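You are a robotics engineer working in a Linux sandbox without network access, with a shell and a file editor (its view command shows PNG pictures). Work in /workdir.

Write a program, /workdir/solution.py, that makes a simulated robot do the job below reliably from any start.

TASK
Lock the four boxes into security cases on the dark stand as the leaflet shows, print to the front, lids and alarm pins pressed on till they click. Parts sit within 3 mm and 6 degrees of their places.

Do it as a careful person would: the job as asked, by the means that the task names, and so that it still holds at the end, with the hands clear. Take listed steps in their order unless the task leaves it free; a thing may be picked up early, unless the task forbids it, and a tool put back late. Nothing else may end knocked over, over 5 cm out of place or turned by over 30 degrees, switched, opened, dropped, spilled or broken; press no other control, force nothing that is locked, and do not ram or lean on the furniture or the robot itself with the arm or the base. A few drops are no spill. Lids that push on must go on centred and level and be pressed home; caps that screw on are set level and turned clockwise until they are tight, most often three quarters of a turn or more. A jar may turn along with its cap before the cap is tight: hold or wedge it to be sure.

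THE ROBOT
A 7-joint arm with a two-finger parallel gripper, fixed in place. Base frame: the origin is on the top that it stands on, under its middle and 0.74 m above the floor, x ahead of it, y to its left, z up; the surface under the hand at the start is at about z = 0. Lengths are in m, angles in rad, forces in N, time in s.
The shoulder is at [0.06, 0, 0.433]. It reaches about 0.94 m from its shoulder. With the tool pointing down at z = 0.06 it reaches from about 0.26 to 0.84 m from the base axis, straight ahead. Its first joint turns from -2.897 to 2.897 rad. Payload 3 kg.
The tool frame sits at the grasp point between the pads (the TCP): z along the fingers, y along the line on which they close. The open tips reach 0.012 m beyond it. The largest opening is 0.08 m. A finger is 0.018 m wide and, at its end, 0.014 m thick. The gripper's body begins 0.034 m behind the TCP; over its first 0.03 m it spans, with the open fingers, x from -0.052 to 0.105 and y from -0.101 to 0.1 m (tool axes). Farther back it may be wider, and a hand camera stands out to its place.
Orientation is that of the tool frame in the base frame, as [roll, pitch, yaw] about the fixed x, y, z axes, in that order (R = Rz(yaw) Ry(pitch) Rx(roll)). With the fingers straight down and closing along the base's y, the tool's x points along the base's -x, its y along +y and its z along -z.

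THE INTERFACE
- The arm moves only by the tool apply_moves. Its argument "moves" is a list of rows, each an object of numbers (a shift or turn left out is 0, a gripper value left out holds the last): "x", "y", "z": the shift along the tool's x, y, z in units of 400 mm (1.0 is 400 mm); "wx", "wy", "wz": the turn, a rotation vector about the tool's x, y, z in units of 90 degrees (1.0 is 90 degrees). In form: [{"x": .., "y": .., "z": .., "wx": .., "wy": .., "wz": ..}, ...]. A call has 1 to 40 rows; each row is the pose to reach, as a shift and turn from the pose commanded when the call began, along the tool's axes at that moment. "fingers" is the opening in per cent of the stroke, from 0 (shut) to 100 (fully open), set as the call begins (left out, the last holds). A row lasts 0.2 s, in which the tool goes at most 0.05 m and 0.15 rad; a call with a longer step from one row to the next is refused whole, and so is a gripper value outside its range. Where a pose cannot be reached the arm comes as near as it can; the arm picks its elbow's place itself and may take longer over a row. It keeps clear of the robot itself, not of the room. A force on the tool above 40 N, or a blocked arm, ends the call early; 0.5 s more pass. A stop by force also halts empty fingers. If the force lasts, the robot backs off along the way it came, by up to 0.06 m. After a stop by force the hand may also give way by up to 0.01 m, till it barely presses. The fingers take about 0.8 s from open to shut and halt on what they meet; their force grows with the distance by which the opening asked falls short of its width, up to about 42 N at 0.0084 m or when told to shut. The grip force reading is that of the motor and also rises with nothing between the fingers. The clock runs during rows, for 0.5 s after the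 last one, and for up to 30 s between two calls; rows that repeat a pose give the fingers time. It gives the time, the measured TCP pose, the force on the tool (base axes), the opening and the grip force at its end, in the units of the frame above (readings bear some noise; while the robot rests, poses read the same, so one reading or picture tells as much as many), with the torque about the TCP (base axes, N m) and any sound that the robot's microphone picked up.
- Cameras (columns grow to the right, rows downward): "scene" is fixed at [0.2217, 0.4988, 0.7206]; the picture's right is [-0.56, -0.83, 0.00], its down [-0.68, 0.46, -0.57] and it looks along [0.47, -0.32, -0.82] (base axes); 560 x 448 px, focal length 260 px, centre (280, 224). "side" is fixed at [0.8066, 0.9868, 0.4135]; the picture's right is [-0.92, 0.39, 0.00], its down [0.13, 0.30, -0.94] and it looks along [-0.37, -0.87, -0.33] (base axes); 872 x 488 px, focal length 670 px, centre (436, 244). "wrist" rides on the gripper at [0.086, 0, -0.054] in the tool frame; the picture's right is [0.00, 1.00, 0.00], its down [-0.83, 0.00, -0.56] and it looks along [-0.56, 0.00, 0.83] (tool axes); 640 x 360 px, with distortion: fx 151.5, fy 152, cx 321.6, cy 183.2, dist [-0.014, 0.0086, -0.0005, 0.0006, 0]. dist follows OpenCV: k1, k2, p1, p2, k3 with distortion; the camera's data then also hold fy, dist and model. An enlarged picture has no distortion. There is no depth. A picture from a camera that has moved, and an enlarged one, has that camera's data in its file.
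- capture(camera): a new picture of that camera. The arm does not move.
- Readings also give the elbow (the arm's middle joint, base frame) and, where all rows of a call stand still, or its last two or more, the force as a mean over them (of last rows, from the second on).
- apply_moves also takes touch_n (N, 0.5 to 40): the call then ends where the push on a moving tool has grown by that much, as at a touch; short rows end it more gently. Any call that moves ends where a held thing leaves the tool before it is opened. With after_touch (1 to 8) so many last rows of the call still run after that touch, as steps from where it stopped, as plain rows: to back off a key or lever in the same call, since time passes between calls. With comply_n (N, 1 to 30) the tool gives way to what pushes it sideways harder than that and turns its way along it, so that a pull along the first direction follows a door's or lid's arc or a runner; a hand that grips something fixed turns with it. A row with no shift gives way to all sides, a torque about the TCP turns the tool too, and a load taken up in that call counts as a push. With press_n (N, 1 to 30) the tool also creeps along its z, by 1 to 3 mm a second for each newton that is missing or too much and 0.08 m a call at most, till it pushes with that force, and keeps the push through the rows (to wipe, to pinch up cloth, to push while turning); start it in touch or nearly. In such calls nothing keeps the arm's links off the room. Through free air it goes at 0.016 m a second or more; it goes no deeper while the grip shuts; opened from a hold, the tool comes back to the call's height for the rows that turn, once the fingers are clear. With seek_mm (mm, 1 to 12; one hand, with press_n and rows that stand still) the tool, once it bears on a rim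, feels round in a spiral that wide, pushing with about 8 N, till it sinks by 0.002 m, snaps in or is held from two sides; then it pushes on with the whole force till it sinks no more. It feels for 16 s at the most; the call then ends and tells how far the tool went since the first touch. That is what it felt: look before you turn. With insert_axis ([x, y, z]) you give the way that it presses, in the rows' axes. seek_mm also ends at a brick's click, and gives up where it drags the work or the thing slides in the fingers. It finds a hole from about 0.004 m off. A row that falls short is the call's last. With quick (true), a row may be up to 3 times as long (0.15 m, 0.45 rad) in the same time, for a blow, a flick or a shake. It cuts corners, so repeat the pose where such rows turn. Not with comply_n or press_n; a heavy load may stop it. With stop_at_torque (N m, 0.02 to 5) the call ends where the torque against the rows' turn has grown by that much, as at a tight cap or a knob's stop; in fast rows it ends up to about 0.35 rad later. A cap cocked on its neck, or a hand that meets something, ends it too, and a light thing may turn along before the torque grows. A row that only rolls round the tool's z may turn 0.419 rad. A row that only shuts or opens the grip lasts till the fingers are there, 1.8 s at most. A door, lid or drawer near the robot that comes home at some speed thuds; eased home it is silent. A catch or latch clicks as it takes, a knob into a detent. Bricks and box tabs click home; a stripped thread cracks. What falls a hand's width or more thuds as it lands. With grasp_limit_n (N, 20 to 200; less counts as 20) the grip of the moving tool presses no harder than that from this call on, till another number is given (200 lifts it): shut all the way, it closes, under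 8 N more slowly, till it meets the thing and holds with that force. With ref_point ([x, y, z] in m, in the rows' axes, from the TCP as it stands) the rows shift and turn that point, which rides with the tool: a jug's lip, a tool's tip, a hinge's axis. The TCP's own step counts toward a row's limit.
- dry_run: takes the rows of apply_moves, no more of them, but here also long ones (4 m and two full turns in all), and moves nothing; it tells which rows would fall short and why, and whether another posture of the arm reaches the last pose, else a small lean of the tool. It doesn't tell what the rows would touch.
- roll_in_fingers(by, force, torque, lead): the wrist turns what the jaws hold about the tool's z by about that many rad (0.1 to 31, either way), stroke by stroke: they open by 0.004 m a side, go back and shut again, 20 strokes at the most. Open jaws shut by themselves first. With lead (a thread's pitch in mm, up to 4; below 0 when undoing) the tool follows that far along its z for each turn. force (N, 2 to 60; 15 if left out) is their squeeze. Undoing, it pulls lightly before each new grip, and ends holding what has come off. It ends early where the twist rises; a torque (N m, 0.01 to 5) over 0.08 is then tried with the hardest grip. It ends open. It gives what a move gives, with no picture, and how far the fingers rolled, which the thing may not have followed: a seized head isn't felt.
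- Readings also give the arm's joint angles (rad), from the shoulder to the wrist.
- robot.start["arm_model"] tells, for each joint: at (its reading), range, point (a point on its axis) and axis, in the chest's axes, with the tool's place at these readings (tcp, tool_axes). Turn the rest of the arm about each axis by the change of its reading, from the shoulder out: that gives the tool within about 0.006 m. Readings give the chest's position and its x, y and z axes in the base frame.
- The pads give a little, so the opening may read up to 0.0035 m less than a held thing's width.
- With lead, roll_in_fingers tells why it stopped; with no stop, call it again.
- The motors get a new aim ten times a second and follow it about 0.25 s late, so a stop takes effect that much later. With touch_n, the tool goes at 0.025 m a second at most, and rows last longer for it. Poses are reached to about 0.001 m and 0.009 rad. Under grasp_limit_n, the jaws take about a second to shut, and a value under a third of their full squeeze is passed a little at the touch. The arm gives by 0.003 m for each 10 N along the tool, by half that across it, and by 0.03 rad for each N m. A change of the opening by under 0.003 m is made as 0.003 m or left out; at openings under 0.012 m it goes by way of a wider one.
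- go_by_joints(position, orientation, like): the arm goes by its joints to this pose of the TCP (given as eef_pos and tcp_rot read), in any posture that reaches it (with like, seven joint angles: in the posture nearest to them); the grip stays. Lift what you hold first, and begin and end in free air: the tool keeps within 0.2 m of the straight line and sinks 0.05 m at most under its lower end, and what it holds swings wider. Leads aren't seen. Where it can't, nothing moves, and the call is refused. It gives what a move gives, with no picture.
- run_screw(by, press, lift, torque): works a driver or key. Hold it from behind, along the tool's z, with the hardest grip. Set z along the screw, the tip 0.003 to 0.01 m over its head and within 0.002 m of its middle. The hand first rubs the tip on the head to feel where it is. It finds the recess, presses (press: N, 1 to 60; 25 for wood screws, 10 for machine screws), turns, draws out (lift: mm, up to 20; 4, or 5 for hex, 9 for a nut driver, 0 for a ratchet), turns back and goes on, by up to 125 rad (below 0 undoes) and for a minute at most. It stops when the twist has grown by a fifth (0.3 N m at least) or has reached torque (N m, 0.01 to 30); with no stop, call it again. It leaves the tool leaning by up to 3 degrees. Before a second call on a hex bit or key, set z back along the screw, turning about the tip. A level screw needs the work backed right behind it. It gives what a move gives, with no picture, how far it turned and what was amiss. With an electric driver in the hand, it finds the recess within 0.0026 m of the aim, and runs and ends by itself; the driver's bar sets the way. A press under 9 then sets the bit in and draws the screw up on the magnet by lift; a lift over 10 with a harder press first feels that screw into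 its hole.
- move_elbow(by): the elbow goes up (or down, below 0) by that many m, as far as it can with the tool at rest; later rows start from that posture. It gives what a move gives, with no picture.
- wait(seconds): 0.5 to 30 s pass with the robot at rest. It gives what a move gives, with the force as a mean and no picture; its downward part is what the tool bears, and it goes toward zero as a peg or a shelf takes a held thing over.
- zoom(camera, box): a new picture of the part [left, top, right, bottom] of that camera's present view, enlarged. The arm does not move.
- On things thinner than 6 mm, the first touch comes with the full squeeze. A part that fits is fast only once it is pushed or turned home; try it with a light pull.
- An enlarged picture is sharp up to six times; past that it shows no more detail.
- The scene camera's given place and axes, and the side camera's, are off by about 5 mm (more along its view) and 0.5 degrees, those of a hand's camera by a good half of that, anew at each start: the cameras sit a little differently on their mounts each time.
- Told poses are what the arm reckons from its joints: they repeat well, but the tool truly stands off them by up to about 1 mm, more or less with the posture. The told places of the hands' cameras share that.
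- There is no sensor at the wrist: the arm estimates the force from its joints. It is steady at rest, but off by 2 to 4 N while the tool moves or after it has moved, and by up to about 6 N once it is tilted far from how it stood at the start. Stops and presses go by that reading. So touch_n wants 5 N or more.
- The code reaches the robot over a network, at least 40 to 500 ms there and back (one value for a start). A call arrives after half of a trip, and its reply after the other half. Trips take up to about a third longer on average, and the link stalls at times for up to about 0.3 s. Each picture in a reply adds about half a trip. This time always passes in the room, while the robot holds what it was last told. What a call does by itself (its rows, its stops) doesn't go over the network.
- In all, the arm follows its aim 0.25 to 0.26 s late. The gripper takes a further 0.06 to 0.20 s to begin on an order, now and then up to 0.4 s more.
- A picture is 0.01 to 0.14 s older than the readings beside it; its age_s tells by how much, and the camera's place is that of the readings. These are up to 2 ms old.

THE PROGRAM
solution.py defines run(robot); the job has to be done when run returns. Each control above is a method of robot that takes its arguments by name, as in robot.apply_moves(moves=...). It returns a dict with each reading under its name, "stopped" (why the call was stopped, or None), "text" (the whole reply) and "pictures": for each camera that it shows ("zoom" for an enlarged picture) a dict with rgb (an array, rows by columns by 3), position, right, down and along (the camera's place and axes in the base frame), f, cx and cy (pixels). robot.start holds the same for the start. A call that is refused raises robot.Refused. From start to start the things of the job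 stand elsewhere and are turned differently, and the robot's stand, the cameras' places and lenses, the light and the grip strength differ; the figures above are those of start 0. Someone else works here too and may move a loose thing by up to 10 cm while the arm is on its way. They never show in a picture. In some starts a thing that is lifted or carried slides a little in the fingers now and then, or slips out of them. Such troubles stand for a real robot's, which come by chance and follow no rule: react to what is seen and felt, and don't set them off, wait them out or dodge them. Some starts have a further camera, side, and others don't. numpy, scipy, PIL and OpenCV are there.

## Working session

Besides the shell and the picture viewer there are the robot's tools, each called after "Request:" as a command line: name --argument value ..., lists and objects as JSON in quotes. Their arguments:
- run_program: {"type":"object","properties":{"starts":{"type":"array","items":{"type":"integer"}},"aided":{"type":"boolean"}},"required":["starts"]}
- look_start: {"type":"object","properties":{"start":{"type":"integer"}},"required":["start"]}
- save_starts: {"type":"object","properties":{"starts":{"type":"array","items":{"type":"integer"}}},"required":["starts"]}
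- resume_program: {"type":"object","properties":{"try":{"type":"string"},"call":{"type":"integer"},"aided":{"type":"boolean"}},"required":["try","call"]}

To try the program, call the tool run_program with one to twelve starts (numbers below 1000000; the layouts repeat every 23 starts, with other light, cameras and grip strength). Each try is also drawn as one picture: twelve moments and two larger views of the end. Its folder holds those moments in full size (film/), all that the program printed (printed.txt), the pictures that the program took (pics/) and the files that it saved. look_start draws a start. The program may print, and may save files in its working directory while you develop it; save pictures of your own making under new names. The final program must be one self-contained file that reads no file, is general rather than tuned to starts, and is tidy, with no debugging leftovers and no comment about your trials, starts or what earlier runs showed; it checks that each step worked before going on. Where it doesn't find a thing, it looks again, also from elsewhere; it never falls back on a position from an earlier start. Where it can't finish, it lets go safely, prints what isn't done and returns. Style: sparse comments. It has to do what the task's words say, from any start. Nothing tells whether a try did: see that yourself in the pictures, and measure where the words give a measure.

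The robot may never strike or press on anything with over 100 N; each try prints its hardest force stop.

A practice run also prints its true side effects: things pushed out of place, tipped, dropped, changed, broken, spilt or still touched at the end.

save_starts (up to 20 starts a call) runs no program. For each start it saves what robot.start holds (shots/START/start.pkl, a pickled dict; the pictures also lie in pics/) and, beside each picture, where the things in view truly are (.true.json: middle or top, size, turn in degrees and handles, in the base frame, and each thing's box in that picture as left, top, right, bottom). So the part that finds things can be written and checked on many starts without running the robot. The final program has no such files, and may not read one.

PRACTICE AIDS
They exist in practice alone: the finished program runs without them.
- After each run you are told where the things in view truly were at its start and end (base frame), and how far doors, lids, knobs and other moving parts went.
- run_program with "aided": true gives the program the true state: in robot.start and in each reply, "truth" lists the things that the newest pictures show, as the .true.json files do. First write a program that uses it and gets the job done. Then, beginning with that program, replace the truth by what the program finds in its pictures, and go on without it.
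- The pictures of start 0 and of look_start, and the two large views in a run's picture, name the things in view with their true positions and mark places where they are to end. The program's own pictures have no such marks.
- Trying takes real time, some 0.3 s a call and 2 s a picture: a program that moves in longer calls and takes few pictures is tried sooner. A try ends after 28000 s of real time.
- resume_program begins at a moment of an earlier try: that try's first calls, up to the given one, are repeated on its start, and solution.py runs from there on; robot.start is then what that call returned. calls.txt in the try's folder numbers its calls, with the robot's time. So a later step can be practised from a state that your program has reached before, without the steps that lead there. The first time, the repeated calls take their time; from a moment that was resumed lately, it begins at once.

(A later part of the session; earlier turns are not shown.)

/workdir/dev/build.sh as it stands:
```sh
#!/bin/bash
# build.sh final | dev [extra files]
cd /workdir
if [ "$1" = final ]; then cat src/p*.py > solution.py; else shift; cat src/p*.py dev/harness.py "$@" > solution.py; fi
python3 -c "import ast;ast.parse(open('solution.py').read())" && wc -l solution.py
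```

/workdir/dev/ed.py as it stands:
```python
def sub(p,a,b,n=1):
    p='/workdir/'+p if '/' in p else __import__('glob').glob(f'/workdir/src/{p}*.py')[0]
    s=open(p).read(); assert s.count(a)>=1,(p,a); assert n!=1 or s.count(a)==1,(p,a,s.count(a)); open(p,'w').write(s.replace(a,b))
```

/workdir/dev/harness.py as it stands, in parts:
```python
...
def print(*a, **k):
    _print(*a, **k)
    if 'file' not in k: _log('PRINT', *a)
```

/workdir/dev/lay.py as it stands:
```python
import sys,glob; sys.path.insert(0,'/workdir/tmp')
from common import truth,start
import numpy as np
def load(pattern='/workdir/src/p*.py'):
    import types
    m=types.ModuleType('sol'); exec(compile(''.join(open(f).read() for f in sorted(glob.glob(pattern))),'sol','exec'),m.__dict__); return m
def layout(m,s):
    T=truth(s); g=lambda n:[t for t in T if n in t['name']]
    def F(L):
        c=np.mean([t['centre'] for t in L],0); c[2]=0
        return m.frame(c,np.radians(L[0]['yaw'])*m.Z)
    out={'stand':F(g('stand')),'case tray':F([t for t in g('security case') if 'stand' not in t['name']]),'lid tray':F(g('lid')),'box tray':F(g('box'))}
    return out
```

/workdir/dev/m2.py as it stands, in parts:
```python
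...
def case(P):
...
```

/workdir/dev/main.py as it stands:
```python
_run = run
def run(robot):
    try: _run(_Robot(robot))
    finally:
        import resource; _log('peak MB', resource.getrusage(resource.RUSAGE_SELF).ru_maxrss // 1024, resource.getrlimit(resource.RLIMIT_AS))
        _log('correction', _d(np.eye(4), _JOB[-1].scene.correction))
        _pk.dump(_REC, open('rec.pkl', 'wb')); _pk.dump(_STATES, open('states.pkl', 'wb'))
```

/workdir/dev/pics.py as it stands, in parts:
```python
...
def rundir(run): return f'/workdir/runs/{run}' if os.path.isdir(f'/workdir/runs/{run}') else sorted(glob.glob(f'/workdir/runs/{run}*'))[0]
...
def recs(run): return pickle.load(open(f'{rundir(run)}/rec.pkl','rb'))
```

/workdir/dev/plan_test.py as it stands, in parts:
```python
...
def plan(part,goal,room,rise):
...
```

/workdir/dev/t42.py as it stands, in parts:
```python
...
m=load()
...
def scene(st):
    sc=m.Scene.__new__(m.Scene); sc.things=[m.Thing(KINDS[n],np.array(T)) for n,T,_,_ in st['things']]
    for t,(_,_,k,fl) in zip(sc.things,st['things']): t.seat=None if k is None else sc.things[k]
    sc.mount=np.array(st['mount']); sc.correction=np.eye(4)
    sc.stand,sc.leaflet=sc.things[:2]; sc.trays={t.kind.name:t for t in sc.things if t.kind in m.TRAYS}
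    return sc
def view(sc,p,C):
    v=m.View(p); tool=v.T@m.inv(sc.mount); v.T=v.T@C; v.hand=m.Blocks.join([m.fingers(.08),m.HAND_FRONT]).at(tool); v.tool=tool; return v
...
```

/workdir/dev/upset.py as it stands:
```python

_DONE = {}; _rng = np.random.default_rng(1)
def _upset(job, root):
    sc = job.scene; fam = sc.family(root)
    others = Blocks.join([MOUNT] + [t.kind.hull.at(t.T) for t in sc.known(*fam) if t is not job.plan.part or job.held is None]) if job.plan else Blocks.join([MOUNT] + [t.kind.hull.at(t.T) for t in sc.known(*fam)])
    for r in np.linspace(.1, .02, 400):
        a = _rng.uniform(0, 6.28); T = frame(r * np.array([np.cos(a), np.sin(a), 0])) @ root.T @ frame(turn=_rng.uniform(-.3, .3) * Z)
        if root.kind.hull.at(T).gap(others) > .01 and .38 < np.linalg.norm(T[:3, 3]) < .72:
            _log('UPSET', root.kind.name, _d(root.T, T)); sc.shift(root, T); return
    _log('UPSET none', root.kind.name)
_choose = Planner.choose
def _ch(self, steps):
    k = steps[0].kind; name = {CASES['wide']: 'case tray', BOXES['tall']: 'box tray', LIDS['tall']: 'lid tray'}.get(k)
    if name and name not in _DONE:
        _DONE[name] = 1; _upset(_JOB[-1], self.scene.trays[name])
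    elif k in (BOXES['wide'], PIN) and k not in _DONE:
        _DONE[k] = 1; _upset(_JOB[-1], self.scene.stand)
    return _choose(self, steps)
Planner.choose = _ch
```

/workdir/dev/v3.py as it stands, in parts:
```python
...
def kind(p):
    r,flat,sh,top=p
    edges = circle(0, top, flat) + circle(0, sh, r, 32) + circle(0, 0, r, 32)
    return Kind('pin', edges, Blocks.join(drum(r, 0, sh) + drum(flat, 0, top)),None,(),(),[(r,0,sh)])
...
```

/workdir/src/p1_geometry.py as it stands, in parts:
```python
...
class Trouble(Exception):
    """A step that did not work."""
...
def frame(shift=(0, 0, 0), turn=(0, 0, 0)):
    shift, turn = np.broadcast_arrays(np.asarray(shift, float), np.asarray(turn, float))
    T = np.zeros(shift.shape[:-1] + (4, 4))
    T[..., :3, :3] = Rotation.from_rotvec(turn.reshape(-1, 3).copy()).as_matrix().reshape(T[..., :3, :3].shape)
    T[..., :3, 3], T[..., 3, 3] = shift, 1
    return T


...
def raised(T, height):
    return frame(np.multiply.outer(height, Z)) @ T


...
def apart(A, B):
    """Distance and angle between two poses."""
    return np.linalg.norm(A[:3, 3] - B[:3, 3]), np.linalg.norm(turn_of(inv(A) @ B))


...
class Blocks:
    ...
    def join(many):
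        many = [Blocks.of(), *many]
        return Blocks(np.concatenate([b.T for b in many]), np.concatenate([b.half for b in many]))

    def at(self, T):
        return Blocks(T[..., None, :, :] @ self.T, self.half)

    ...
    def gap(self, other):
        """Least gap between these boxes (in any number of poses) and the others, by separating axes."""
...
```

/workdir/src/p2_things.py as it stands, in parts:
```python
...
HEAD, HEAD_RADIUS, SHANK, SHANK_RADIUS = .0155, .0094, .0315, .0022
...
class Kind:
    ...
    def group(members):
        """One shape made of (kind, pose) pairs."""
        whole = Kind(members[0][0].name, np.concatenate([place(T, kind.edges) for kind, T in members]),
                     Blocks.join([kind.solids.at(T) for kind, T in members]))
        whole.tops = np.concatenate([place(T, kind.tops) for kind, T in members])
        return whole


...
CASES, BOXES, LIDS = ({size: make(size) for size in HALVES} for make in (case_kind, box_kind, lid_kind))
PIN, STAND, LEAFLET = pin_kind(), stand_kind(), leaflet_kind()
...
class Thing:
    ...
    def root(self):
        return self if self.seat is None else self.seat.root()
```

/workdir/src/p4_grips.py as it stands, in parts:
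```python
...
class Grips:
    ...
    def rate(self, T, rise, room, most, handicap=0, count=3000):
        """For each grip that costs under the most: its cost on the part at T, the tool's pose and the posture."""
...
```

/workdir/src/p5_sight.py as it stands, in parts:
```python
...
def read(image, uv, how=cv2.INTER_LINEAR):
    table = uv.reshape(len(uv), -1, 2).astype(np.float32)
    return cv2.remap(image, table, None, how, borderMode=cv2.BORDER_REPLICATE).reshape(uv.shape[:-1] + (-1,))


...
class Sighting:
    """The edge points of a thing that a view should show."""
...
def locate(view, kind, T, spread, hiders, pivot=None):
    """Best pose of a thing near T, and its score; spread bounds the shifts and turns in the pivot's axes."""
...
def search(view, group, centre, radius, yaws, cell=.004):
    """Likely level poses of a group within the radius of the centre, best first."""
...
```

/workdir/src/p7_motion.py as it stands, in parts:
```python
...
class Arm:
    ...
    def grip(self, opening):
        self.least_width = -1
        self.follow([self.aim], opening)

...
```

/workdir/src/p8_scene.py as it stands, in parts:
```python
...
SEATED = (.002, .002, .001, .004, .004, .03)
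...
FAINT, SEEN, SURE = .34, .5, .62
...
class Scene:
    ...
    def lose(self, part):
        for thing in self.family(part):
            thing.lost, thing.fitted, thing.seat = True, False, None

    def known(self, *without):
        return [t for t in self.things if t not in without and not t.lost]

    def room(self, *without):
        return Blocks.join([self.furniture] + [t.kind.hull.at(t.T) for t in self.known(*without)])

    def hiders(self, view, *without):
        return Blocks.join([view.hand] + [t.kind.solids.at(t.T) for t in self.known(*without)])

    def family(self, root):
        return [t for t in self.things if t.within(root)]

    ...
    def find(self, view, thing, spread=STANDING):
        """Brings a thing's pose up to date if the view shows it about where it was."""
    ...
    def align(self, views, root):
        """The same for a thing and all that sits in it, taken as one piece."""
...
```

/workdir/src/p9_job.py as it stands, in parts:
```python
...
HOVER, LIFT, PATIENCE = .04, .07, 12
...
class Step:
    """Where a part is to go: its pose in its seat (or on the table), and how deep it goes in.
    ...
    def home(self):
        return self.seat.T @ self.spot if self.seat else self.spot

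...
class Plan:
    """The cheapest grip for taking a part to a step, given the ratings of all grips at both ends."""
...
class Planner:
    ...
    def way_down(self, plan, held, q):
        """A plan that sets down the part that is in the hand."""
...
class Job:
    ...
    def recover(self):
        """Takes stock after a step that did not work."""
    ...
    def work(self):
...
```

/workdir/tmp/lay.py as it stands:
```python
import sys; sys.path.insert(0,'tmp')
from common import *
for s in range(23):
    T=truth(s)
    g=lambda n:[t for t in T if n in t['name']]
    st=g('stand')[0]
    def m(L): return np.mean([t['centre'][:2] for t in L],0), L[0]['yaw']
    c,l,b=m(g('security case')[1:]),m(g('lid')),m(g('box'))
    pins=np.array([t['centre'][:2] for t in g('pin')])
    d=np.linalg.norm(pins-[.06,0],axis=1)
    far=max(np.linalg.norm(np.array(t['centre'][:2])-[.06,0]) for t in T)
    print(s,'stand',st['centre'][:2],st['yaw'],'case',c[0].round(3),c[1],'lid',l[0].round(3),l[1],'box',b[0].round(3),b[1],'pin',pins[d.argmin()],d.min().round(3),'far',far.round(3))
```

View /workdir/tmp/a.png

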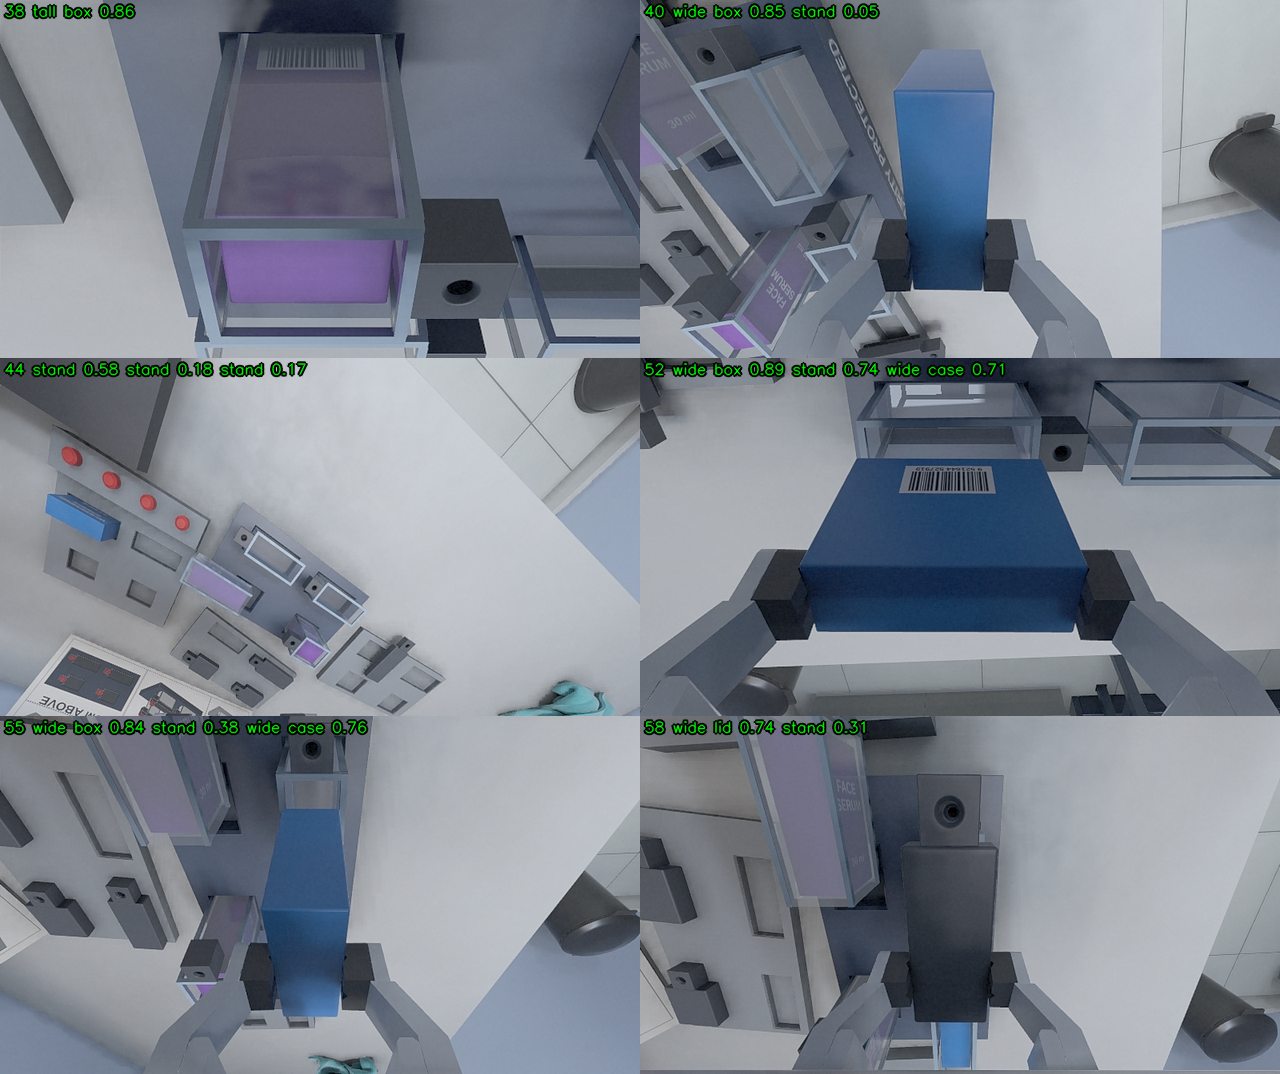

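```bash
cd /workdir/dev; cat > t46.py <<'E'
from t42 import *
for run in sys.argv[1:]:
    d=rundir(run); S=pickle.load(open(d+'/states.pkl','rb')); R=recs(run); log=open(d+'/log.txt').read()
    files=sorted(glob.glob(f'{d}/pics/*_zoom.json'),key=lambda f:int(f.split('/')[-1].split('_')[0]))
    blocks=re.split(r'== advance after call (\d+)\n',log)[1:]; calls=list(map(int,blocks[::2])); n=0
    for k,(c,b) in enumerate(zip(calls,blocks[1::2])):
        if 'review \n' not in b or k+1>=len(calls): continue
        st=S[calls[k+1]]; sc=scene(st)
        for t,(_,_,_,fl) in zip(sc.things,st['things']): vars(t).update(fl)
        cases=[t for t in sc.things if t.seat is sc.stand]
        g=re.search(r'see\[(\d+)\] stand',b)
        if not cases or not g: continue
        f=files[int(g.group(1))-1]; p=json.load(open(f)); p={k:(np.array(v) if isinstance(v,list) else v) for k,v in p.items()}; p['rgb']=cv2.imread(f[:-4]+'png')[...,::-1].copy()
        v=view(sc,p,np.array(st['correction'])); out=[]
        for t in cases:
            hid=sc.hiders(v,t); T,s=m.locate(v,t.kind,t.T,m.STANDING,hid)
            out.append(f'{t.kind.name[0]}{len(sc.family(t))} {s:.2f} sh{m.Sighting(v,t.kind,T,hid).share:.1f} d{m.apart(T,t.T)[0]*1e3:.0f}')
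        print(run,g.group(1),f'f{v.f:.0f}',' | '.join(out)); n+=1
        if n>5: break
E
python t46.py $(cd ../runs; ls -d 027_* 029_* 032_* 034_*) 2>&1 | cut -c1-150
```

```text
027_start32 48 f586 w1 0.84 sh1.0 d1 | w1 0.80 sh1.0 d0 | t2 0.87 sh1.0 d0 | t1 0.85 sh1.0 d1
027_start32 81 f390 w3 0.74 sh0.4 d2 | w4 0.70 sh0.4 d0 | t4 0.70 sh0.2 d2 | t4 0.73 sh0.3 d5
027_start32 86 f389 w3 0.78 sh0.3 d3 | w4 0.72 sh0.4 d1 | t4 0.69 sh0.2 d2 | t4 0.69 sh0.2 d6
027_start32 91 f388 w3 0.78 sh0.4 d3 | w4 0.73 sh0.4 d1 | t4 0.71 sh0.3 d3 | t4 0.68 sh0.2 d6
027_start32 96 f387 w3 0.73 sh0.4 d0 | w4 0.74 sh0.4 d1 | t4 0.69 sh0.2 d2 | t4 0.65 sh0.2 d4
027_start55 72 f390 w3 0.75 sh0.4 d0 | w4 0.72 sh0.4 d1 | t4 0.73 sh0.3 d1 | t4 0.66 sh0.4 d0
027_start55 79 f389 w3 0.75 sh0.4 d1 | w4 0.60 sh0.2 d1 | t4 0.70 sh0.4 d6 | t4 0.70 sh0.5 d0
027_start55 86 f388 w3 0.73 sh0.4 d0 | w4 0.69 sh0.4 d1 | t4 0.74 sh0.3 d2 | t4 0.63 sh0.3 d6
027_start55 91 f388 w3 0.76 sh0.5 d1 | w4 0.70 sh0.4 d1 | t4 0.75 sh0.3 d2 | t4 0.64 sh0.4 d0
029_start101 43 f587 w1 0.77 sh1.0 d1
029_start73 41 f531 w1 0.73 sh1.0 d1 | w1 0.71 sh0.9 d2 | t2 0.78 sh0.9 d1 | t2 0.72 sh0.8 d1
029_start73 63 f432 w3 0.66 sh0.4 d1 | w2 0.73 sh0.9 d1 | t2 0.80 sh0.9 d1 | t2 0.73 sh0.8 d1
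029_start73 71 f524 w3 0.68 sh0.4 d1 | w2 0.73 sh0.9 d1 | t2 0.78 sh0.9 d1 | t2 0.73 sh0.8 d1
029_start73 77 f525 w3 0.65 sh0.4 d2 | w2 0.71 sh0.9 d1 | t2 0.77 sh0.9 d1 | t2 0.71 sh0.8 d1
029_start73 83 f525 w3 0.67 sh0.4 d1 | w2 0.72 sh0.9 d1 | t2 0.76 sh0.9 d1 | t2 0.72 sh0.8 d1
029_start82 68 f431 w3 0.67 sh0.4 d0 | w3 0.70 sh0.4 d0 | t2 0.70 sh0.9 d0 | t3 0.53 sh0.4 d2
029_start86 165 f472 w3 0.81 sh0.2 d3 | w3 0.71 sh0.3 d2 | t3 0.55 sh0.4 d2 | t2 0.80 sh0.9 d1
029_start86 182 f481 w3 0.76 sh0.3 d1 | w3 0.79 sh0.3 d2 | t3 0.59 sh0.4 d1 | t2 0.78 sh0.9 d1
029_start86 197 f511 w3 0.72 sh0.4 d1 | w3 0.82 sh0.3 d5 | t3 0.68 sh0.3 d0 | t2 0.80 sh0.9 d1
029_start86 212 f502 w3 0.72 sh0.4 d1 | w3 0.81 sh0.3 d4 | t3 0.71 sh0.3 d0 | t2 0.83 sh0.9 d1
029_start86 227 f480 w3 0.81 sh0.3 d1 | w3 0.80 sh0.3 d3 | t3 0.59 sh0.4 d2 | t2 0.78 sh0.9 d1
029_start86 242 f512 w3 0.74 sh0.4 d1 | w3 0.81 sh0.3 d4 | t3 0.80 sh0.3 d1 | t2 0.81 sh0.9 d1
032_start70 21 f453 w1 0.80 sh1.0 d1
032_start70 44 f542 w1 0.80 sh1.0 d1 | w1 0.74 sh1.0 d1
032_start71 52 f603 w4 0.71 sh0.4 d1 | w3 0.74 sh0.4 d2 | t3 0.65 sh0.4 d1 | t3 0.59 sh0.4 d1
032_start71 62 f511 w4 0.73 sh0.3 d6 | w3 0.78 sh0.3 d5 | t3 0.65 sh0.3 d3 | t3 0.67 sh0.5 d1
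032_start71 76 f409 w4 0.70 sh0.4 d1 | w3 0.75 sh0.4 d4 | t4 0.68 sh0.3 d5 | t4 0.67 sh0.5 d0
032_start71 86 f294 w4 0.71 sh0.4 d1 | w3 0.72 sh0.4 d2 | t4 0.75 sh0.4 d1 | t4 0.72 sh0.5 d1
032_start86 22 f535 w1 0.81 sh1.0 d1
032_start86 67 f529 w2 0.81 sh0.9 d1 | w2 0.81 sh0.9 d1 | t2 0.80 sh0.9 d1 | t2 0.79 sh0.9 d1
034_start69 28 f304 w1 0.81 sh1.0 d1 | w1 0.82 sh1.0 d1 | t1 0.79 sh1.0 d1 | t1 0.77 sh1.0 d0
034_start69 45 f566 w1 0.86 sh1.0 d1 | w1 0.83 sh1.0 d1 | t2 0.90 sh0.5 d1 | t2 0.87 sh0.5 d1
034_start69 66 f448 w3 0.72 sh0.4 d0 | w3 0.71 sh0.4 d5 | t2 0.81 sh0.9 d1 | t2 0.80 sh0.9 d1
034_start69 81 f346 w3 0.60 sh0.4 d2 | w3 0.41 sh0.3 d3 | t3 -0.10 sh0.4 d2 | t3 0.18 sh0.5 d1
034_start69 100 f383 w3 0.71 sh0.2 d5 | w3 0.73 sh0.4 d0 | t3 0.53 sh0.5 d7 | t4 0.69 sh0.4 d1
034_start69 114 f455 w3 0.69 sh0.4 d0 | w3 0.73 sh0.4 d0 | t3 0.44 sh0.3 d3 | t4 0.69 sh0.3 d5
034_start71 38 f474 w1 0.80 sh1.0 d1 | w1 0.75 sh1.0 d1 | t1 0.81 sh1.0 d1 | t1 0.65 sh1.0 d1
034_start71 55 f420 w1 0.84 sh1.0 d1 | w1 0.81 sh1.0 d1 | t2 0.85 sh0.4 d1 | t2 0.41 sh0.2 d6
034_start71 71 f357 w1 0.80 sh1.0 d1 | w1 0.81 sh1.0 d1 | t2 0.77 sh0.9 d1 | t2 0.37 sh0.9 d6
034_start71 83 f354 w1 0.80 sh1.0 d1 | w1 0.81 sh1.0 d1 | t2 0.77 sh0.9 d1 | t2 0.37 sh0.9 d6
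034_start71 100 f474 w1 0.78 sh1.0 d1 | w2 0.74 sh0.9 d1 | t2 0.82 sh0.9 d1 | t2 0.14 sh0.8 d9
034_start71 115 f355 w2 0.89 sh1.0 d0 | w2 0.84 sh0.9 d0 | t2 0.76 sh0.9 d0 | t2 0.34 sh0.8 d7
034_start83 26 f538 w1 0.81 sh1.0 d1 | w1 0.66 sh1.0 d1 | t1 0.82 sh1.0 d1 | t1 0.76 sh1.0 d1
034_start83 43 f326 w1 0.77 sh1.0 d0 | w1 0.82 sh1.0 d1 | t2 0.64 sh0.5 d1 | t2 -0.04 sh0.8 d7
034_start83 61 f405 w2 0.78 sh0.9 d1 | w2 0.82 sh1.0 d1 | t2 0.73 sh0.9 d1 | t2 0.00 sh0.9 d5
034_start83 73 f417 w2 0.82 sh0.8 d1 | w2 0.79 sh0.8 d2 | t2 0.80 sh0.8 d1 | t2 0.00 sh0.7 d9
034_start83 82 f415 w2 0.83 sh0.8 d1 | w2 0.79 sh0.8 d2 | t2 0.80 sh0.8 d1 | t2 0.01 sh0.7 d9
034_start83 103 f403 w3 0.65 sh0.4 d1 | w2 0.79 sh0.8 d2 | t2 0.81 sh0.8 d1 | t2 0.01 sh0.7 d9
```

```bash
cd /workdir/dev; python - <<'E'
from ed import sub
sub('p8',"""                todo = [t for t in todo if not (t in family and (t.fitted or self.find(view, t)))]
""","""                todo = [t for t in todo if not (t in family and (self.stays(view, t) if t.fitted else self.find(view, t)))]
""")
sub('p8',"""            if thing.kind.zones and not thing.fitted:
                self.lose(thing)
""","""            if thing.kind.zones and not (thing.fitted and thing.root() in todo):
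                self.lose(thing)
""")
sub('p8',"""    def find_held(self, view, part, trust):
        \"\"\"The same for the part in the fingers: it counts as unmoved unless another pose fits better by the trust.\"\"\"
""","""    def stays(self, view, part):
        \"\"\"Whether a fitted part is still in its place; what is in a case stays with the case.\"\"\"
        return part.seat is not self.stand or locate(view, part.kind, part.T, SEATED, self.hiders(view, part))[1] > FAINT

    def find_held(self, view, part, trust):
        \"\"\"Brings the pose of the part in the fingers up to date; it counts as unmoved unless another fits better by the trust.\"\"\"
""")
sub('p8','"""The same for a thing and all that sits in it, taken as one piece."""','"""Brings up to date the pose of a thing and all that sits in it, taken as one piece."""')
E
sed -i 's/m.STANDING/m.SEATED/' t46.py; python t46.py $(cd ../runs; ls -d 027_* 029_* 032_* 034_*) 2>&1 | cut -c1-150 | sed 's/ sh[0-9.]* d[0-9]*//g' | paste - - | column -t -s$'\t'; cd ..; grep -n "UPSET\|PRINT\|^pick\|^review\|search_round\|HUNT\|regrasp\|push_home\|EXTRA stop" runs/034_start71/log.txt | cut -c1-130 | head -32;  grep -n "UPSET\|PRINT\|^pick\|^review\|search_round\|HUNT\|regrasp\|push_home\|EXTRA stop" runs/034_start69/log.txt | cut -c1-130 | head -40
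```

```text
53:review 
80:UPSET case tray [ 28.7 -95.4   0.    0.    0.  -46. ]
81:pick wide case cost 0.92 tcp [-32.   0.  72.] x [ 0.93 -0.    0.36]
84:PRINT the wide case is not where it was
88:review 
120:pick wide case cost 1.12 tcp [-24.  -0.  75.] x [ 0.82 -0.    0.57]
133:  #36 EXTRA stopped in row 3: the force on the tool changed by as much as was asked; the commanded pose now lies on the row's 
139:pick wide case cost 1.15 tcp [ 0.  0. 73.] x [ 1.  0. -0.]
157:pick wide lid cost 0.04 tcp [ 0.  0. 14.] x [ 1. -0.  0.] ASIDE up [0. 0. 1.] at [ 726. -206.   23.]
175:pick wide lid cost 0.15 tcp [ 8.  0. 15.] x [ 0.99 -0.   -0.12] ASIDE up [-0. -0.  1.] at [ 664. -212.   23.]
196:pick tall case cost 0.02 tcp [ 0.  0. 98.] x [ 1. -0.  0.]
216:pick tall case cost 0.01 tcp [-0.  0. 98.] x [ 1.  0. -0.]
234:UPSET box tray [-2.4 99.6  0.   0.   0.  22.9]
235:pick tall box cost 0.27 tcp [-0.  0. 91.] x [ 0.93 -0.    0.36]
238:PRINT the tall box is not where it was
242:review 
272:pick tall box cost 0.30 tcp [ 0.  7. 90.] x [-0.    0.99 -0.12]
291:pick tall box cost 0.10 tcp [ 0. -0. 89.] x [ 1.  0. -0.]
310:UPSET stand [ -44.4  -88.9   -0.    -0.     0.  -142.6]
311:pick wide box cost 0.57 tcp [ 0. -0. 59.] x [0.97 0.   0.24]
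323:PRINT the wide case is not where it was
329:  #166 EXTRA stopped in row 4: the force on the tool passed its limit at 42 N (the readings are from after the stop); the comm
331:PRINT the arm fell short of its aim
345:review 
382:pick wide box cost 0.14 tcp [-7.  0. 57.] x [ 1. -0.  0.]
394:PRINT the wide case is not where it was
408:review 
434:pick wide box cost 0.65 tcp [-21.   0.  59.] x [ 0.97 -0.   -0.24]
445:PRINT the wide case is not where it was
459:review 
489:pick wide box cost 0.74 tcp [ 0.  0. 58.] x [ 0.    0.99 -0.12]
509:pick wide box cost 1.56 tcp [ 0. -0. 57.] x [-0.  1. -0.]
56:review 
85:UPSET none case tray
86:pick wide case cost 0.94 tcp [-24.   0.  75.] x [0.93 0.   0.36]
104:pick wide case cost 1.32 tcp [24. -0. 73.] x [ 1. -0. -0.]
122:pick wide lid cost 0.12 tcp [ 0.  0. 14.] x [ 1. -0.  0.] ASIDE up [0. 0. 1.] at [701. 397.  23.]
140:pick tall case cost 0.08 tcp [ -0.   0. 100.] x [ 0.97 -0.   -0.24]
162:pick tall case cost 0.01 tcp [-0. -0. 98.] x [ 1.  0. -0.]
182:UPSET box tray [ 22.8  96.3   0.    0.    0.  145. ]
183:pick tall box cost 0.08 tcp [ 0.  0. 90.] x [0.99 0.   0.12]
186:PRINT the tall box is not where it was
190:review 
220:pick tall box cost 0.25 tcp [-0.  0. 91.] x [0.93 0.   0.36]
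239:pick tall box cost 0.33 tcp [-0.  7. 91.] x [-0.   -0.97  0.24]
259:UPSET stand [  56.6  -82.2    0.    -0.    -0.  -129.7]
260:pick wide box cost 0.32 tcp [ 0. -0. 59.] x [0.97 0.   0.24]
272:PRINT the wide case is not where it was
278:  #142 EXTRA stopped in row 4: the force on the tool passed its limit at 42 N (the readings are from after the stop); the comm
280:PRINT the arm fell short of its aim
295:review 
330:pick wide box cost 0.03 tcp [ 0. -0. 57.] x [1. 0. 0.]
349:pick wide box cost 0.78 tcp [ 0. -0. 58.] x [ 0.99  0.   -0.12]
372:pick wide lid cost 0.18 tcp [-16.   0.  16.] x [0.97 0.   0.24]
395:pick wide lid cost 0.02 tcp [ 0. -0. 14.] x [ 1.  0. -0.]
415:UPSET lid tray [ -93.2    1.4    0.     0.     0.  -224.2]
416:pick tall lid cost 0.03 tcp [-0. -0. 15.] x [0.99 0.   0.12]
421:PRINT the tall lid is not where it was
425:review 
461:pick tall lid cost 0.64 tcp [11. -0. 14.] x [ 0. -1. -0.]
482:pick tall lid cost 0.64 tcp [11.  0. 14.] x [-0. -1. -0.]
504:UPSET stand [  41.3  -89.7    0.1    0.    -0.  -211.1]
505:pick pin cost 0.80 tcp [-0.  0. 17.] x [ 0.63 -0.53  0.57]
508:PRINT the arm was stopped on its way
512:review 
546:pick pin cost 0.81 tcp [-0.  0. 17.] x [ 0.63 -0.53  0.57]
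561:  #306 EXTRA stopped in row 8: the force on the tool changed by as much as was asked; the commanded pose now lies on the row's
568:  #310 EXTRA stopped in row 8: the force on the tool changed by as much as was asked; the commanded pose now lies on the row's
575:  #314 EXTRA stopped in row 8: the force on the tool changed by as much as was asked; the commanded pose now lies on the row's
582:  #318 EXTRA stopped in row 8: the force on the tool changed by as much as was asked; the commanded pose now lies on the row's
598:pick pin cost 0.44 tcp [ 0.  0. 17.] x [ 0.68 -0.57  0.47]
620:push_home pinbash: column: command not found
```

```bash
cd /workdir/dev; python - <<'E'
from ed import sub
sub('p1','''    """A place that the arm cannot get to."""
''','''    """A place that the arm cannot get to."""


class Moved(Trouble):
    """A thing that is not where it was."""
''')
sub('p9','''    def perches(self, part, up):
        """Places to set a part down with that side up: on the table, or a pin in its rack."""
        scene, kind, steps = self.scene, part.kind, []
        if kind is PIN and up[2] > .5:
            tray = scene.trays['box tray']
            steps = [Step(PIN, tray, frame(spot), SHANK) for other, spot in tray.kind.parts if other is PIN]
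            return [s for s in steps if all(apart(t.T, s.home())[0] > .02 for t in scene.known(part))]
''','''    def pockets(self, part):
        """The free places for a part in its tray."""
        scene, kind = self.scene, part.kind
        steps = [Step(kind, tray, frame(spot), SHANK if kind is PIN else .012)
                 for tray in scene.trays.values() for other, spot in tray.kind.parts if other is kind]
        return [s for s in steps if kind.hull.at(raised(s.home(), s.depth)).gap(scene.room(part, s.seat)) > .002]

    def perches(self, part, up):
        """Places to set a part down with that side up: on the table, or a pin in its rack."""
        scene, kind, steps = self.scene, part.kind, []
        if kind is PIN and up[2] > .5:
            return self.pockets(part)
''')
sub('p9','''    def way_down(self, plan, held, q):
        """A plan that sets down the part that is in the hand."""
''','''    def way_down(self, plan, held, q, back):
        """A plan that sets down the part that is in the hand, or puts it back into its tray."""
''')
sub('p9','''        for up in part.kind.rests:
            plans = [Plan(part, s, grip, take, grip.rate(s.home(), s.depth + HOVER, room, np.inf)) for s in self.perches(part, up)]
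''','''        for steps in [self.pockets(part)] * back + [self.perches(part, up) for up in part.kind.rests]:
            plans = [Plan(part, s, grip, take, grip.rate(s.home(), s.depth + HOVER, room, np.inf)) for s in steps]
''')
sub('p9',"        self.doubt, self.snags = False, 0\n","        self.doubt, self.moved, self.snags = False, False, 0\n")
sub('p9',"raise Trouble(f'the {part.kind.name} is not where it was')","raise Moved(f'the {part.kind.name} is not where it was')")
sub('p9','''        if step.seat and not scene.align([view], step.seat.root()):
            raise Trouble(f'the {step.seat.kind.name} is not where it was')
''','''        if step.seat and not scene.align([view], step.seat.root()):
            raise Moved(f'the {step.seat.root().kind.name} is not where it was')
''')
sub('p9',"""        self.plan = self.planner.way_down(self.plan, self.held, self.arm.q)
""","""        # When the stand has moved, a place that seemed free on the table may not be.
        self.plan = self.planner.way_down(self.plan, self.held, self.arm.q, self.moved and self.plan.step.final)
""")
sub('p9','''    def recover(self):
        """Takes stock after a step that did not work."""
        arm, least = self.arm, self.arm.least_width
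        arm.least_width, self.doubt = -1, True
''','''    def recover(self, trouble):
        """Takes stock after a step that did not work."""
        arm, least = self.arm, self.arm.least_width
        arm.least_width, self.doubt, self.moved = -1, True, isinstance(trouble, Moved)
''')
sub('p9',"                self.recover()\n","                self.recover(trouble)\n")
E
python t46.py $(cd ../runs; ls -d 027_* 029_* 032_* 034_*) 2>&1 | cut -c1-150 | sed 's/ sh[0-9.]* d[0-9]*//g' | paste - -; cat fakes.sh
```

```text
027_start32 48 f586 w1 0.83 | w1 0.80 | t2 0.87 | t1 0.86	027_start32 81 f390 w3 0.72 | w4 0.71 | t4 0.66 | t4 0.71
027_start32 86 f389 w3 0.74 | w4 0.73 | t4 0.70 | t4 0.70	027_start32 91 f388 w3 0.74 | w4 0.73 | t4 0.69 | t4 0.69
027_start32 96 f387 w3 0.72 | w4 0.75 | t4 0.66 | t4 0.71	027_start55 72 f390 w3 0.77 | w4 0.71 | t4 0.70 | t4 0.65
027_start55 79 f389 w3 0.76 | w4 0.62 | t4 0.70 | t4 0.70	027_start55 86 f388 w3 0.76 | w4 0.69 | t4 0.72 | t4 0.63
027_start55 91 f388 w3 0.77 | w4 0.69 | t4 0.72 | t4 0.67	029_start101 43 f587 w1 0.76
029_start73 41 f531 w1 0.73 | w1 0.71 | t2 0.77 | t2 0.72	029_start73 63 f432 w3 0.66 | w2 0.73 | t2 0.80 | t2 0.74
029_start73 71 f524 w3 0.68 | w2 0.72 | t2 0.78 | t2 0.73	029_start73 77 f525 w3 0.65 | w2 0.71 | t2 0.77 | t2 0.72
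029_start73 83 f525 w3 0.67 | w2 0.71 | t2 0.76 | t2 0.72	029_start82 68 f431 w3 0.67 | w3 0.70 | t2 0.70 | t3 0.59
029_start86 165 f472 w3 0.73 | w3 0.70 | t3 0.61 | t2 0.81	029_start86 182 f481 w3 0.73 | w3 0.73 | t3 0.58 | t2 0.79
029_start86 197 f511 w3 0.72 | w3 0.73 | t3 0.69 | t2 0.81	029_start86 212 f502 w3 0.72 | w3 0.76 | t3 0.70 | t2 0.83
029_start86 227 f480 w3 0.73 | w3 0.75 | t3 0.60 | t2 0.79	029_start86 242 f512 w3 0.74 | w3 0.78 | t3 0.71 | t2 0.81
032_start70 21 f453 w1 0.80	032_start70 44 f542 w1 0.80 | w1 0.75
032_start71 52 f603 w4 0.69 | w3 0.69 | t3 0.64 | t3 0.54	032_start71 62 f511 w4 0.73 | w3 0.74 | t3 0.61 | t3 0.68
032_start71 76 f409 w4 0.68 | w3 0.70 | t4 0.69 | t4 0.70	032_start71 86 f294 w4 0.70 | w3 0.69 | t4 0.73 | t4 0.71
032_start86 22 f535 w1 0.82	032_start86 67 f529 w2 0.81 | w2 0.81 | t2 0.80 | t2 0.79
034_start69 28 f304 w1 0.81 | w1 0.82 | t1 0.77 | t1 0.77	034_start69 45 f566 w1 0.86 | w1 0.83 | t2 0.88 | t2 0.86
034_start69 66 f448 w3 0.72 | w3 0.70 | t2 0.81 | t2 0.81	034_start69 81 f346 w3 0.61 | w3 0.59 | t3 -0.09 | t3 0.15
034_start69 100 f383 w3 0.69 | w3 0.74 | t3 0.37 | t4 0.69	034_start69 114 f455 w3 0.70 | w3 0.73 | t3 0.34 | t4 0.74
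034_start71 38 f474 w1 0.80 | w1 0.76 | t1 0.81 | t1 0.67	034_start71 55 f420 w1 0.84 | w1 0.80 | t2 0.85 | t2 0.37
034_start71 71 f357 w1 0.80 | w1 0.80 | t2 0.77 | t2 0.20	034_start71 83 f354 w1 0.80 | w1 0.81 | t2 0.78 | t2 0.20
034_start71 100 f474 w1 0.78 | w2 0.74 | t2 0.82 | t2 0.01	034_start71 115 f355 w2 0.89 | w2 0.84 | t2 0.76 | t2 0.17
034_start83 26 f538 w1 0.81 | w1 0.66 | t1 0.83 | t1 0.76	034_start83 43 f326 w1 0.77 | w1 0.82 | t2 0.65 | t2 -0.11
034_start83 61 f405 w2 0.78 | w2 0.82 | t2 0.73 | t2 -0.08	034_start83 73 f417 w2 0.82 | w2 0.79 | t2 0.81 | t2 -0.08
034_start83 82 f415 w2 0.83 | w2 0.79 | t2 0.80 | t2 -0.10	034_start83 103 f403 w3 0.72 | w2 0.78 | t2 0.81 | t2 -0.11
#!/bin/bash
export OMP_NUM_THREADS=1 OPENBLAS_NUM_THREADS=1
cd /workdir; echo "$@" | tr ' ' '\n' | xargs -P2 -n1 timeout 560 python3 dev/fake.py 2>&1 | grep -v '^done\|^TROUBLE'
```

```bash
cd /workdir/dev; python - <<'E'
s=open('upset.py').read()
s=s.replace("    elif k in (BOXES['wide'], PIN) and k not in _DONE:","    elif k in (CASES['wide'], BOXES['wide']) and k not in _DONE:")
open('upset.py','w').write(s)
E
./fakes.sh 0 9 13 2>&1 | tail -12; ./build.sh dev dev/upset.py dev/main.py
```

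```text
  File "/workdir/solution.py", line 1861, in run
    stage()
    ~~~~~^^
  File "/workdir/solution.py", line 1836, in work
    self.scene.survey()
    ~~~~~~~~~~~~~~~~~^^
  File "/workdir/solution.py", line 1304, in survey
    while missing := [t for t in missing if not self.spot(t, views, centre, radius)]:
                                                ~~~~~~~~~^^^^^^^^^^^^^^^^^^^^^^^^^^
  File "/workdir/solution.py", line 1285, in spot
    score = self.seek(root, views, centre, radius, least=FAINT)
TypeError: go.<locals>.seek() got an unexpected keyword argument 'least'
2011 solution.py
```

Request:
run_program --starts '[71,69,83,76]'

```text
start 71: the program ran to its end; ended at 4620 s after 1162 calls; force stops 0; side effects: none; picture: runs/035_start71/film.png
truly, at the start (base frame, m): security case stand middle [0.406, -0.212, 0.013], turned -170.0 degrees; tall security case middle [0.773, -0.277, 0.055], turned -174.0 degrees; face serum box middle [0.195, -0.325, 0.049], turned -180.0 degrees; tall security case middle [0.648, -0.29, 0.055], turned -174.0 degrees; face serum box middle [0.095, -0.325, 0.049], turned -180.0 degrees; wide security case middle [0.764, -0.198, 0.039], turned -174.0 degrees; whitening strips box middle [0.195, -0.245, 0.033], turned -180.0 degrees; wide security case middle [0.64, -0.21, 0.039], turned -174.0 degrees; whitening strips box middle [0.095, -0.245, 0.033], turned -180.0 degrees; short case lid middle [0.472, -0.435, 0.016], turned -180.0 degrees; alarm pin middle [0.07, -0.18, 0.03], turned 180.0 degrees; short case lid middle [0.347, -0.436, 0.016], turned -180.0 degrees; alarm pin middle [0.12, -0.18, 0.03], turned -180.0 degrees; long case lid middle [0.472, -0.355, 0.016], turned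 -180.0 degrees; alarm pin middle [0.17, -0.18, 0.03], turned -180.0 degrees; long case lid middle [0.347, -0.356, 0.016], turned -180.0 degrees
truly, at the end (base frame, m): security case stand middle [0.406, -0.212, 0.013], turned -170.0 degrees; tall security case middle [0.472, -0.241, 0.059], turned -169.0 degrees; face serum box middle [0.482, -0.239, 0.057], turned -168.0 degrees; tall security case middle [0.521, -0.005, 0.051], turned 156.0 degrees; face serum box middle [0.42, -0.225, 0.042], turned 128.0 degrees; wide security case middle [0.458, -0.162, 0.043], turned -170.0 degrees; whitening strips box middle [0.469, -0.159, 0.041], turned -169.0 degrees; wide security case middle [0.335, -0.185, 0.043], turned -170.0 degrees; whitening strips box middle [0.346, -0.184, 0.041], turned -170.0 degrees; short case lid middle [0.472, -0.242, 0.114], turned -169.0 degrees; alarm pin middle [0.448, -0.246, 0.117], turned -124.0 degrees; short case lid middle [0.348, -0.435, 0.016], turned 180.0 degrees; alarm pin middle [0.12, -0.182, 0.03], turned 175.0 degrees; long case lid middle [0.335, -0.185, 0.082], turned -170.0 degrees; alarm pin middle [0.294, -0.192, 0.084], turned -161.0 degrees; long case lid middle [0.458, -0.162, 0.082], turned -170.0 degrees
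the wide case is not where it was
the stand is not where it was
the tall box is not where it was
the stand is not where it was
the tall case is not where it was
the tall case is not where it was
the fingers missed the tall case
the tall case is not where it was
the tall case is not where it was
the tall case is not where it was
the tall lid is not where it was
the part slipped out of the fingers
the pin is not where it was
the pin is not where it was
the pin is not where it was
the pin is not where it was
the pin is not where it was
the pin is not where it was
no grip on the pin
no grip on the pin
no grip on the pin
no grip on the pin
Not in place: 1 x tall case, 1 x tall box, 1 x tall lid, 2 x pin.

start 69: the program ran to its end; ended at 670 s after 375 calls; force stops 0; side effects: none; picture: runs/035_start69/film.png
truly, at the start (base frame, m): security case stand middle [0.472, 0.194, 0.013], turned -148.0 degrees; tall security case middle [0.784, 0.374, 0.055], turned -135.0 degrees; face serum box middle [0.403, -0.057, 0.049], turned -135.0 degrees; tall security case middle [0.696, 0.286, 0.055], turned -135.0 degrees; face serum box middle [0.332, -0.127, 0.049], turned -135.0 degrees; wide security case middle [0.728, 0.43, 0.039], turned -135.0 degrees; whitening strips box middle [0.346, 0.0, 0.033], turned -135.0 degrees; wide security case middle [0.639, 0.342, 0.039], turned -135.0 degrees; whitening strips box middle [0.276, -0.071, 0.033], turned -135.0 degrees; short case lid middle [0.692, 0.077, 0.016], turned -138.0 degrees; alarm pin middle [0.212, -0.042, 0.03], turned -135.0 degrees; short case lid middle [0.6, -0.007, 0.016], turned -138.0 degrees; alarm pin middle [0.247, -0.007, 0.03], turned -135.0 degrees; long case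 lid middle [0.638, 0.136, 0.016], turned -138.0 degrees; alarm pin middle [0.283, 0.028, 0.03], turned -135.0 degrees; long case lid middle [0.546, 0.052, 0.016], turned -138.0 degrees
truly, at the end (base frame, m): security case stand middle [0.472, 0.194, 0.013], turned -148.0 degrees; tall security case middle [0.543, 0.192, 0.059], turned -148.0 degrees; face serum box middle [0.449, 0.132, 0.057], turned -148.0 degrees; tall security case middle [0.439, 0.125, 0.059], turned -148.0 degrees; face serum box middle [0.554, 0.198, 0.057], turned -148.0 degrees; wide security case middle [0.5, 0.259, 0.043], turned -149.0 degrees; whitening strips box middle [0.405, 0.2, 0.041], turned -148.0 degrees; wide security case middle [0.395, 0.193, 0.043], turned -148.0 degrees; whitening strips box middle [0.511, 0.266, 0.041], turned -149.0 degrees; short case lid middle [0.439, 0.125, 0.114], turned -148.0 degrees; alarm pin middle [0.465, 0.238, 0.085], turned 72.0 degrees; short case lid middle [0.543, 0.192, 0.114], turned -148.0 degrees; alarm pin middle [0.417, 0.112, 0.117], turned -129.0 degrees; long case lid middle [0.5, 0.26, 0.082], turned -149.0 degrees; alarm pin middle [0.521, 0.179, 0.116], turned -129.0 degrees; long case lid middle [0.395, 0.193, 0.082], turned -148.0 degrees
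the stand is not where it was
the tall box is not where it was
the stand is not where it was
the tall lid is not where it was
All four boxes are locked in their cases.

start 83: the program ran to its end; ended at 2151 s after 668 calls; force stops 0; side effects: none; picture: runs/035_start83/film.png
truly, at the start (base frame, m): security case stand middle [0.195, 0.458, 0.013], turned -93.0 degrees; tall security case middle [0.29, 0.819, 0.055], turned -90.0 degrees; face serum box middle [0.325, 0.245, 0.049], turned -90.0 degrees; tall security case middle [0.29, 0.694, 0.055], turned -90.0 degrees; face serum box middle [0.325, 0.145, 0.049], turned -90.0 degrees; wide security case middle [0.21, 0.819, 0.039], turned -90.0 degrees; whitening strips box middle [0.245, 0.245, 0.033], turned -90.0 degrees; wide security case middle [0.21, 0.694, 0.039], turned -90.0 degrees; whitening strips box middle [0.245, 0.145, 0.033], turned -90.0 degrees; short case lid middle [0.429, 0.519, 0.016], turned -100.0 degrees; alarm pin middle [0.18, 0.12, 0.03], turned -90.0 degrees; short case lid middle [0.407, 0.396, 0.016], turned -100.0 degrees; alarm pin middle [0.18, 0.17, 0.03], turned -90.0 degrees; long case lid middle [0.35, 0.533, 0.016], turned -100.0 degrees; alarm pin middle [0.18, 0.22, 0.03], turned -90.0 degrees; long case lid middle [0.328, 0.41, 0.016], turned -100.0 degrees
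truly, at the end (base frame, m): security case stand middle [0.195, 0.458, 0.013], turned -93.0 degrees; tall security case middle [0.238, 0.515, 0.059], turned -92.0 degrees; face serum box middle [0.208, 0.319, 0.048], turned 87.0 degrees; tall security case middle [-0.021, 0.541, 0.051], turned -138.0 degrees; face serum box middle [0.237, 0.526, 0.057], turned -92.0 degrees; wide security case middle [0.158, 0.52, 0.043], turned -93.0 degrees; whitening strips box middle [0.158, 0.531, 0.041], turned -93.0 degrees; wide security case middle [0.152, 0.395, 0.043], turned -93.0 degrees; whitening strips box middle [0.153, 0.406, 0.041], turned -93.0 degrees; short case lid middle [0.429, 0.519, 0.016], turned -100.0 degrees; alarm pin middle [0.18, 0.12, 0.03], turned -90.0 degrees; short case lid middle [0.238, 0.515, 0.114], turned -92.0 degrees; alarm pin middle [0.237, 0.49, 0.117], turned -53.0 degrees; long case lid middle [0.152, 0.395, 0.082], turned -94.0 degrees; alarm pin middle [0.149, 0.354, 0.084], turned -54.0 degrees; long case lid middle [0.158, 0.52, 0.082], turned -93.0 degrees
the stand is not where it was
the tall box is not where it was
the stand is not where it was
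the stand is not where it was
the fingers missed the tall box
the fingers missed the tall box
the tall case is not where it was
no grip on the tall case
no grip on the tall case
no grip on the tall case
the tall lid is not where it was
Not in place: 1 x tall case, 1 x tall box, 1 x tall lid, 1 x pin.

start 76: the program ran to its end; ended at 716 s after 376 calls; force stops 0; side effects: none; picture: runs/035_start76/film.png
truly, at the start (base frame, m): security case stand middle [0.231, 0.478, 0.013], turned -86.0 degrees; tall security case middle [0.293, 0.816, 0.055], turned -95.0 degrees; face serum box middle [0.325, 0.255, 0.049], turned -87.0 degrees; tall security case middle [0.282, 0.691, 0.055], turned -95.0 degrees; face serum box middle [0.329, 0.155, 0.049], turned -87.0 degrees; wide security case middle [0.213, 0.823, 0.039], turned -95.0 degrees; whitening strips box middle [0.245, 0.251, 0.033], turned -87.0 degrees; wide security case middle [0.202, 0.698, 0.039], turned -95.0 degrees; whitening strips box middle [0.25, 0.151, 0.033], turned -87.0 degrees; short case lid middle [0.445, 0.529, 0.016], turned -90.0 degrees; alarm pin middle [0.186, 0.123, 0.03], turned -87.0 degrees; short case lid middle [0.445, 0.404, 0.016], turned -90.0 degrees; alarm pin middle [0.183, 0.173, 0.03], turned -87.0 degrees; long case lid middle [0.365, 0.529, 0.016], turned -90.0 degrees; alarm pin middle [0.181, 0.223, 0.03], turned -87.0 degrees; long case lid middle [0.365, 0.404, 0.016], turned -90.0 degrees
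truly, at the end (base frame, m): security case stand middle [0.231, 0.478, 0.013], turned -86.0 degrees; tall security case middle [0.268, 0.539, 0.059], turned -85.0 degrees; face serum box middle [0.274, 0.426, 0.057], turned -87.0 degrees; tall security case middle [0.275, 0.415, 0.059], turned -86.0 degrees; face serum box middle [0.266, 0.55, 0.057], turned -85.0 degrees; wide security case middle [0.188, 0.534, 0.043], turned -86.0 degrees; whitening strips box middle [0.194, 0.421, 0.041], turned -88.0 degrees; wide security case middle [0.195, 0.409, 0.043], turned -87.0 degrees; whitening strips box middle [0.187, 0.545, 0.041], turned -87.0 degrees; short case lid middle [0.268, 0.539, 0.114], turned -85.0 degrees; alarm pin middle [0.276, 0.39, 0.117], turned -47.0 degrees; short case lid middle [0.275, 0.415, 0.114], turned -86.0 degrees; alarm pin middle [0.27, 0.514, 0.117], turned -26.0 degrees; long case lid middle [0.195, 0.409, 0.082], turned -87.0 degrees; alarm pin middle [0.191, 0.493, 0.084], turned 13.0 degrees; long case lid middle [0.188, 0.534, 0.082], turned -86.0 degrees
the stand is not where it was
the tall box is not where it was
the stand is not where it was
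the tall lid is not where it was
All four boxes are locked in their cases.
```

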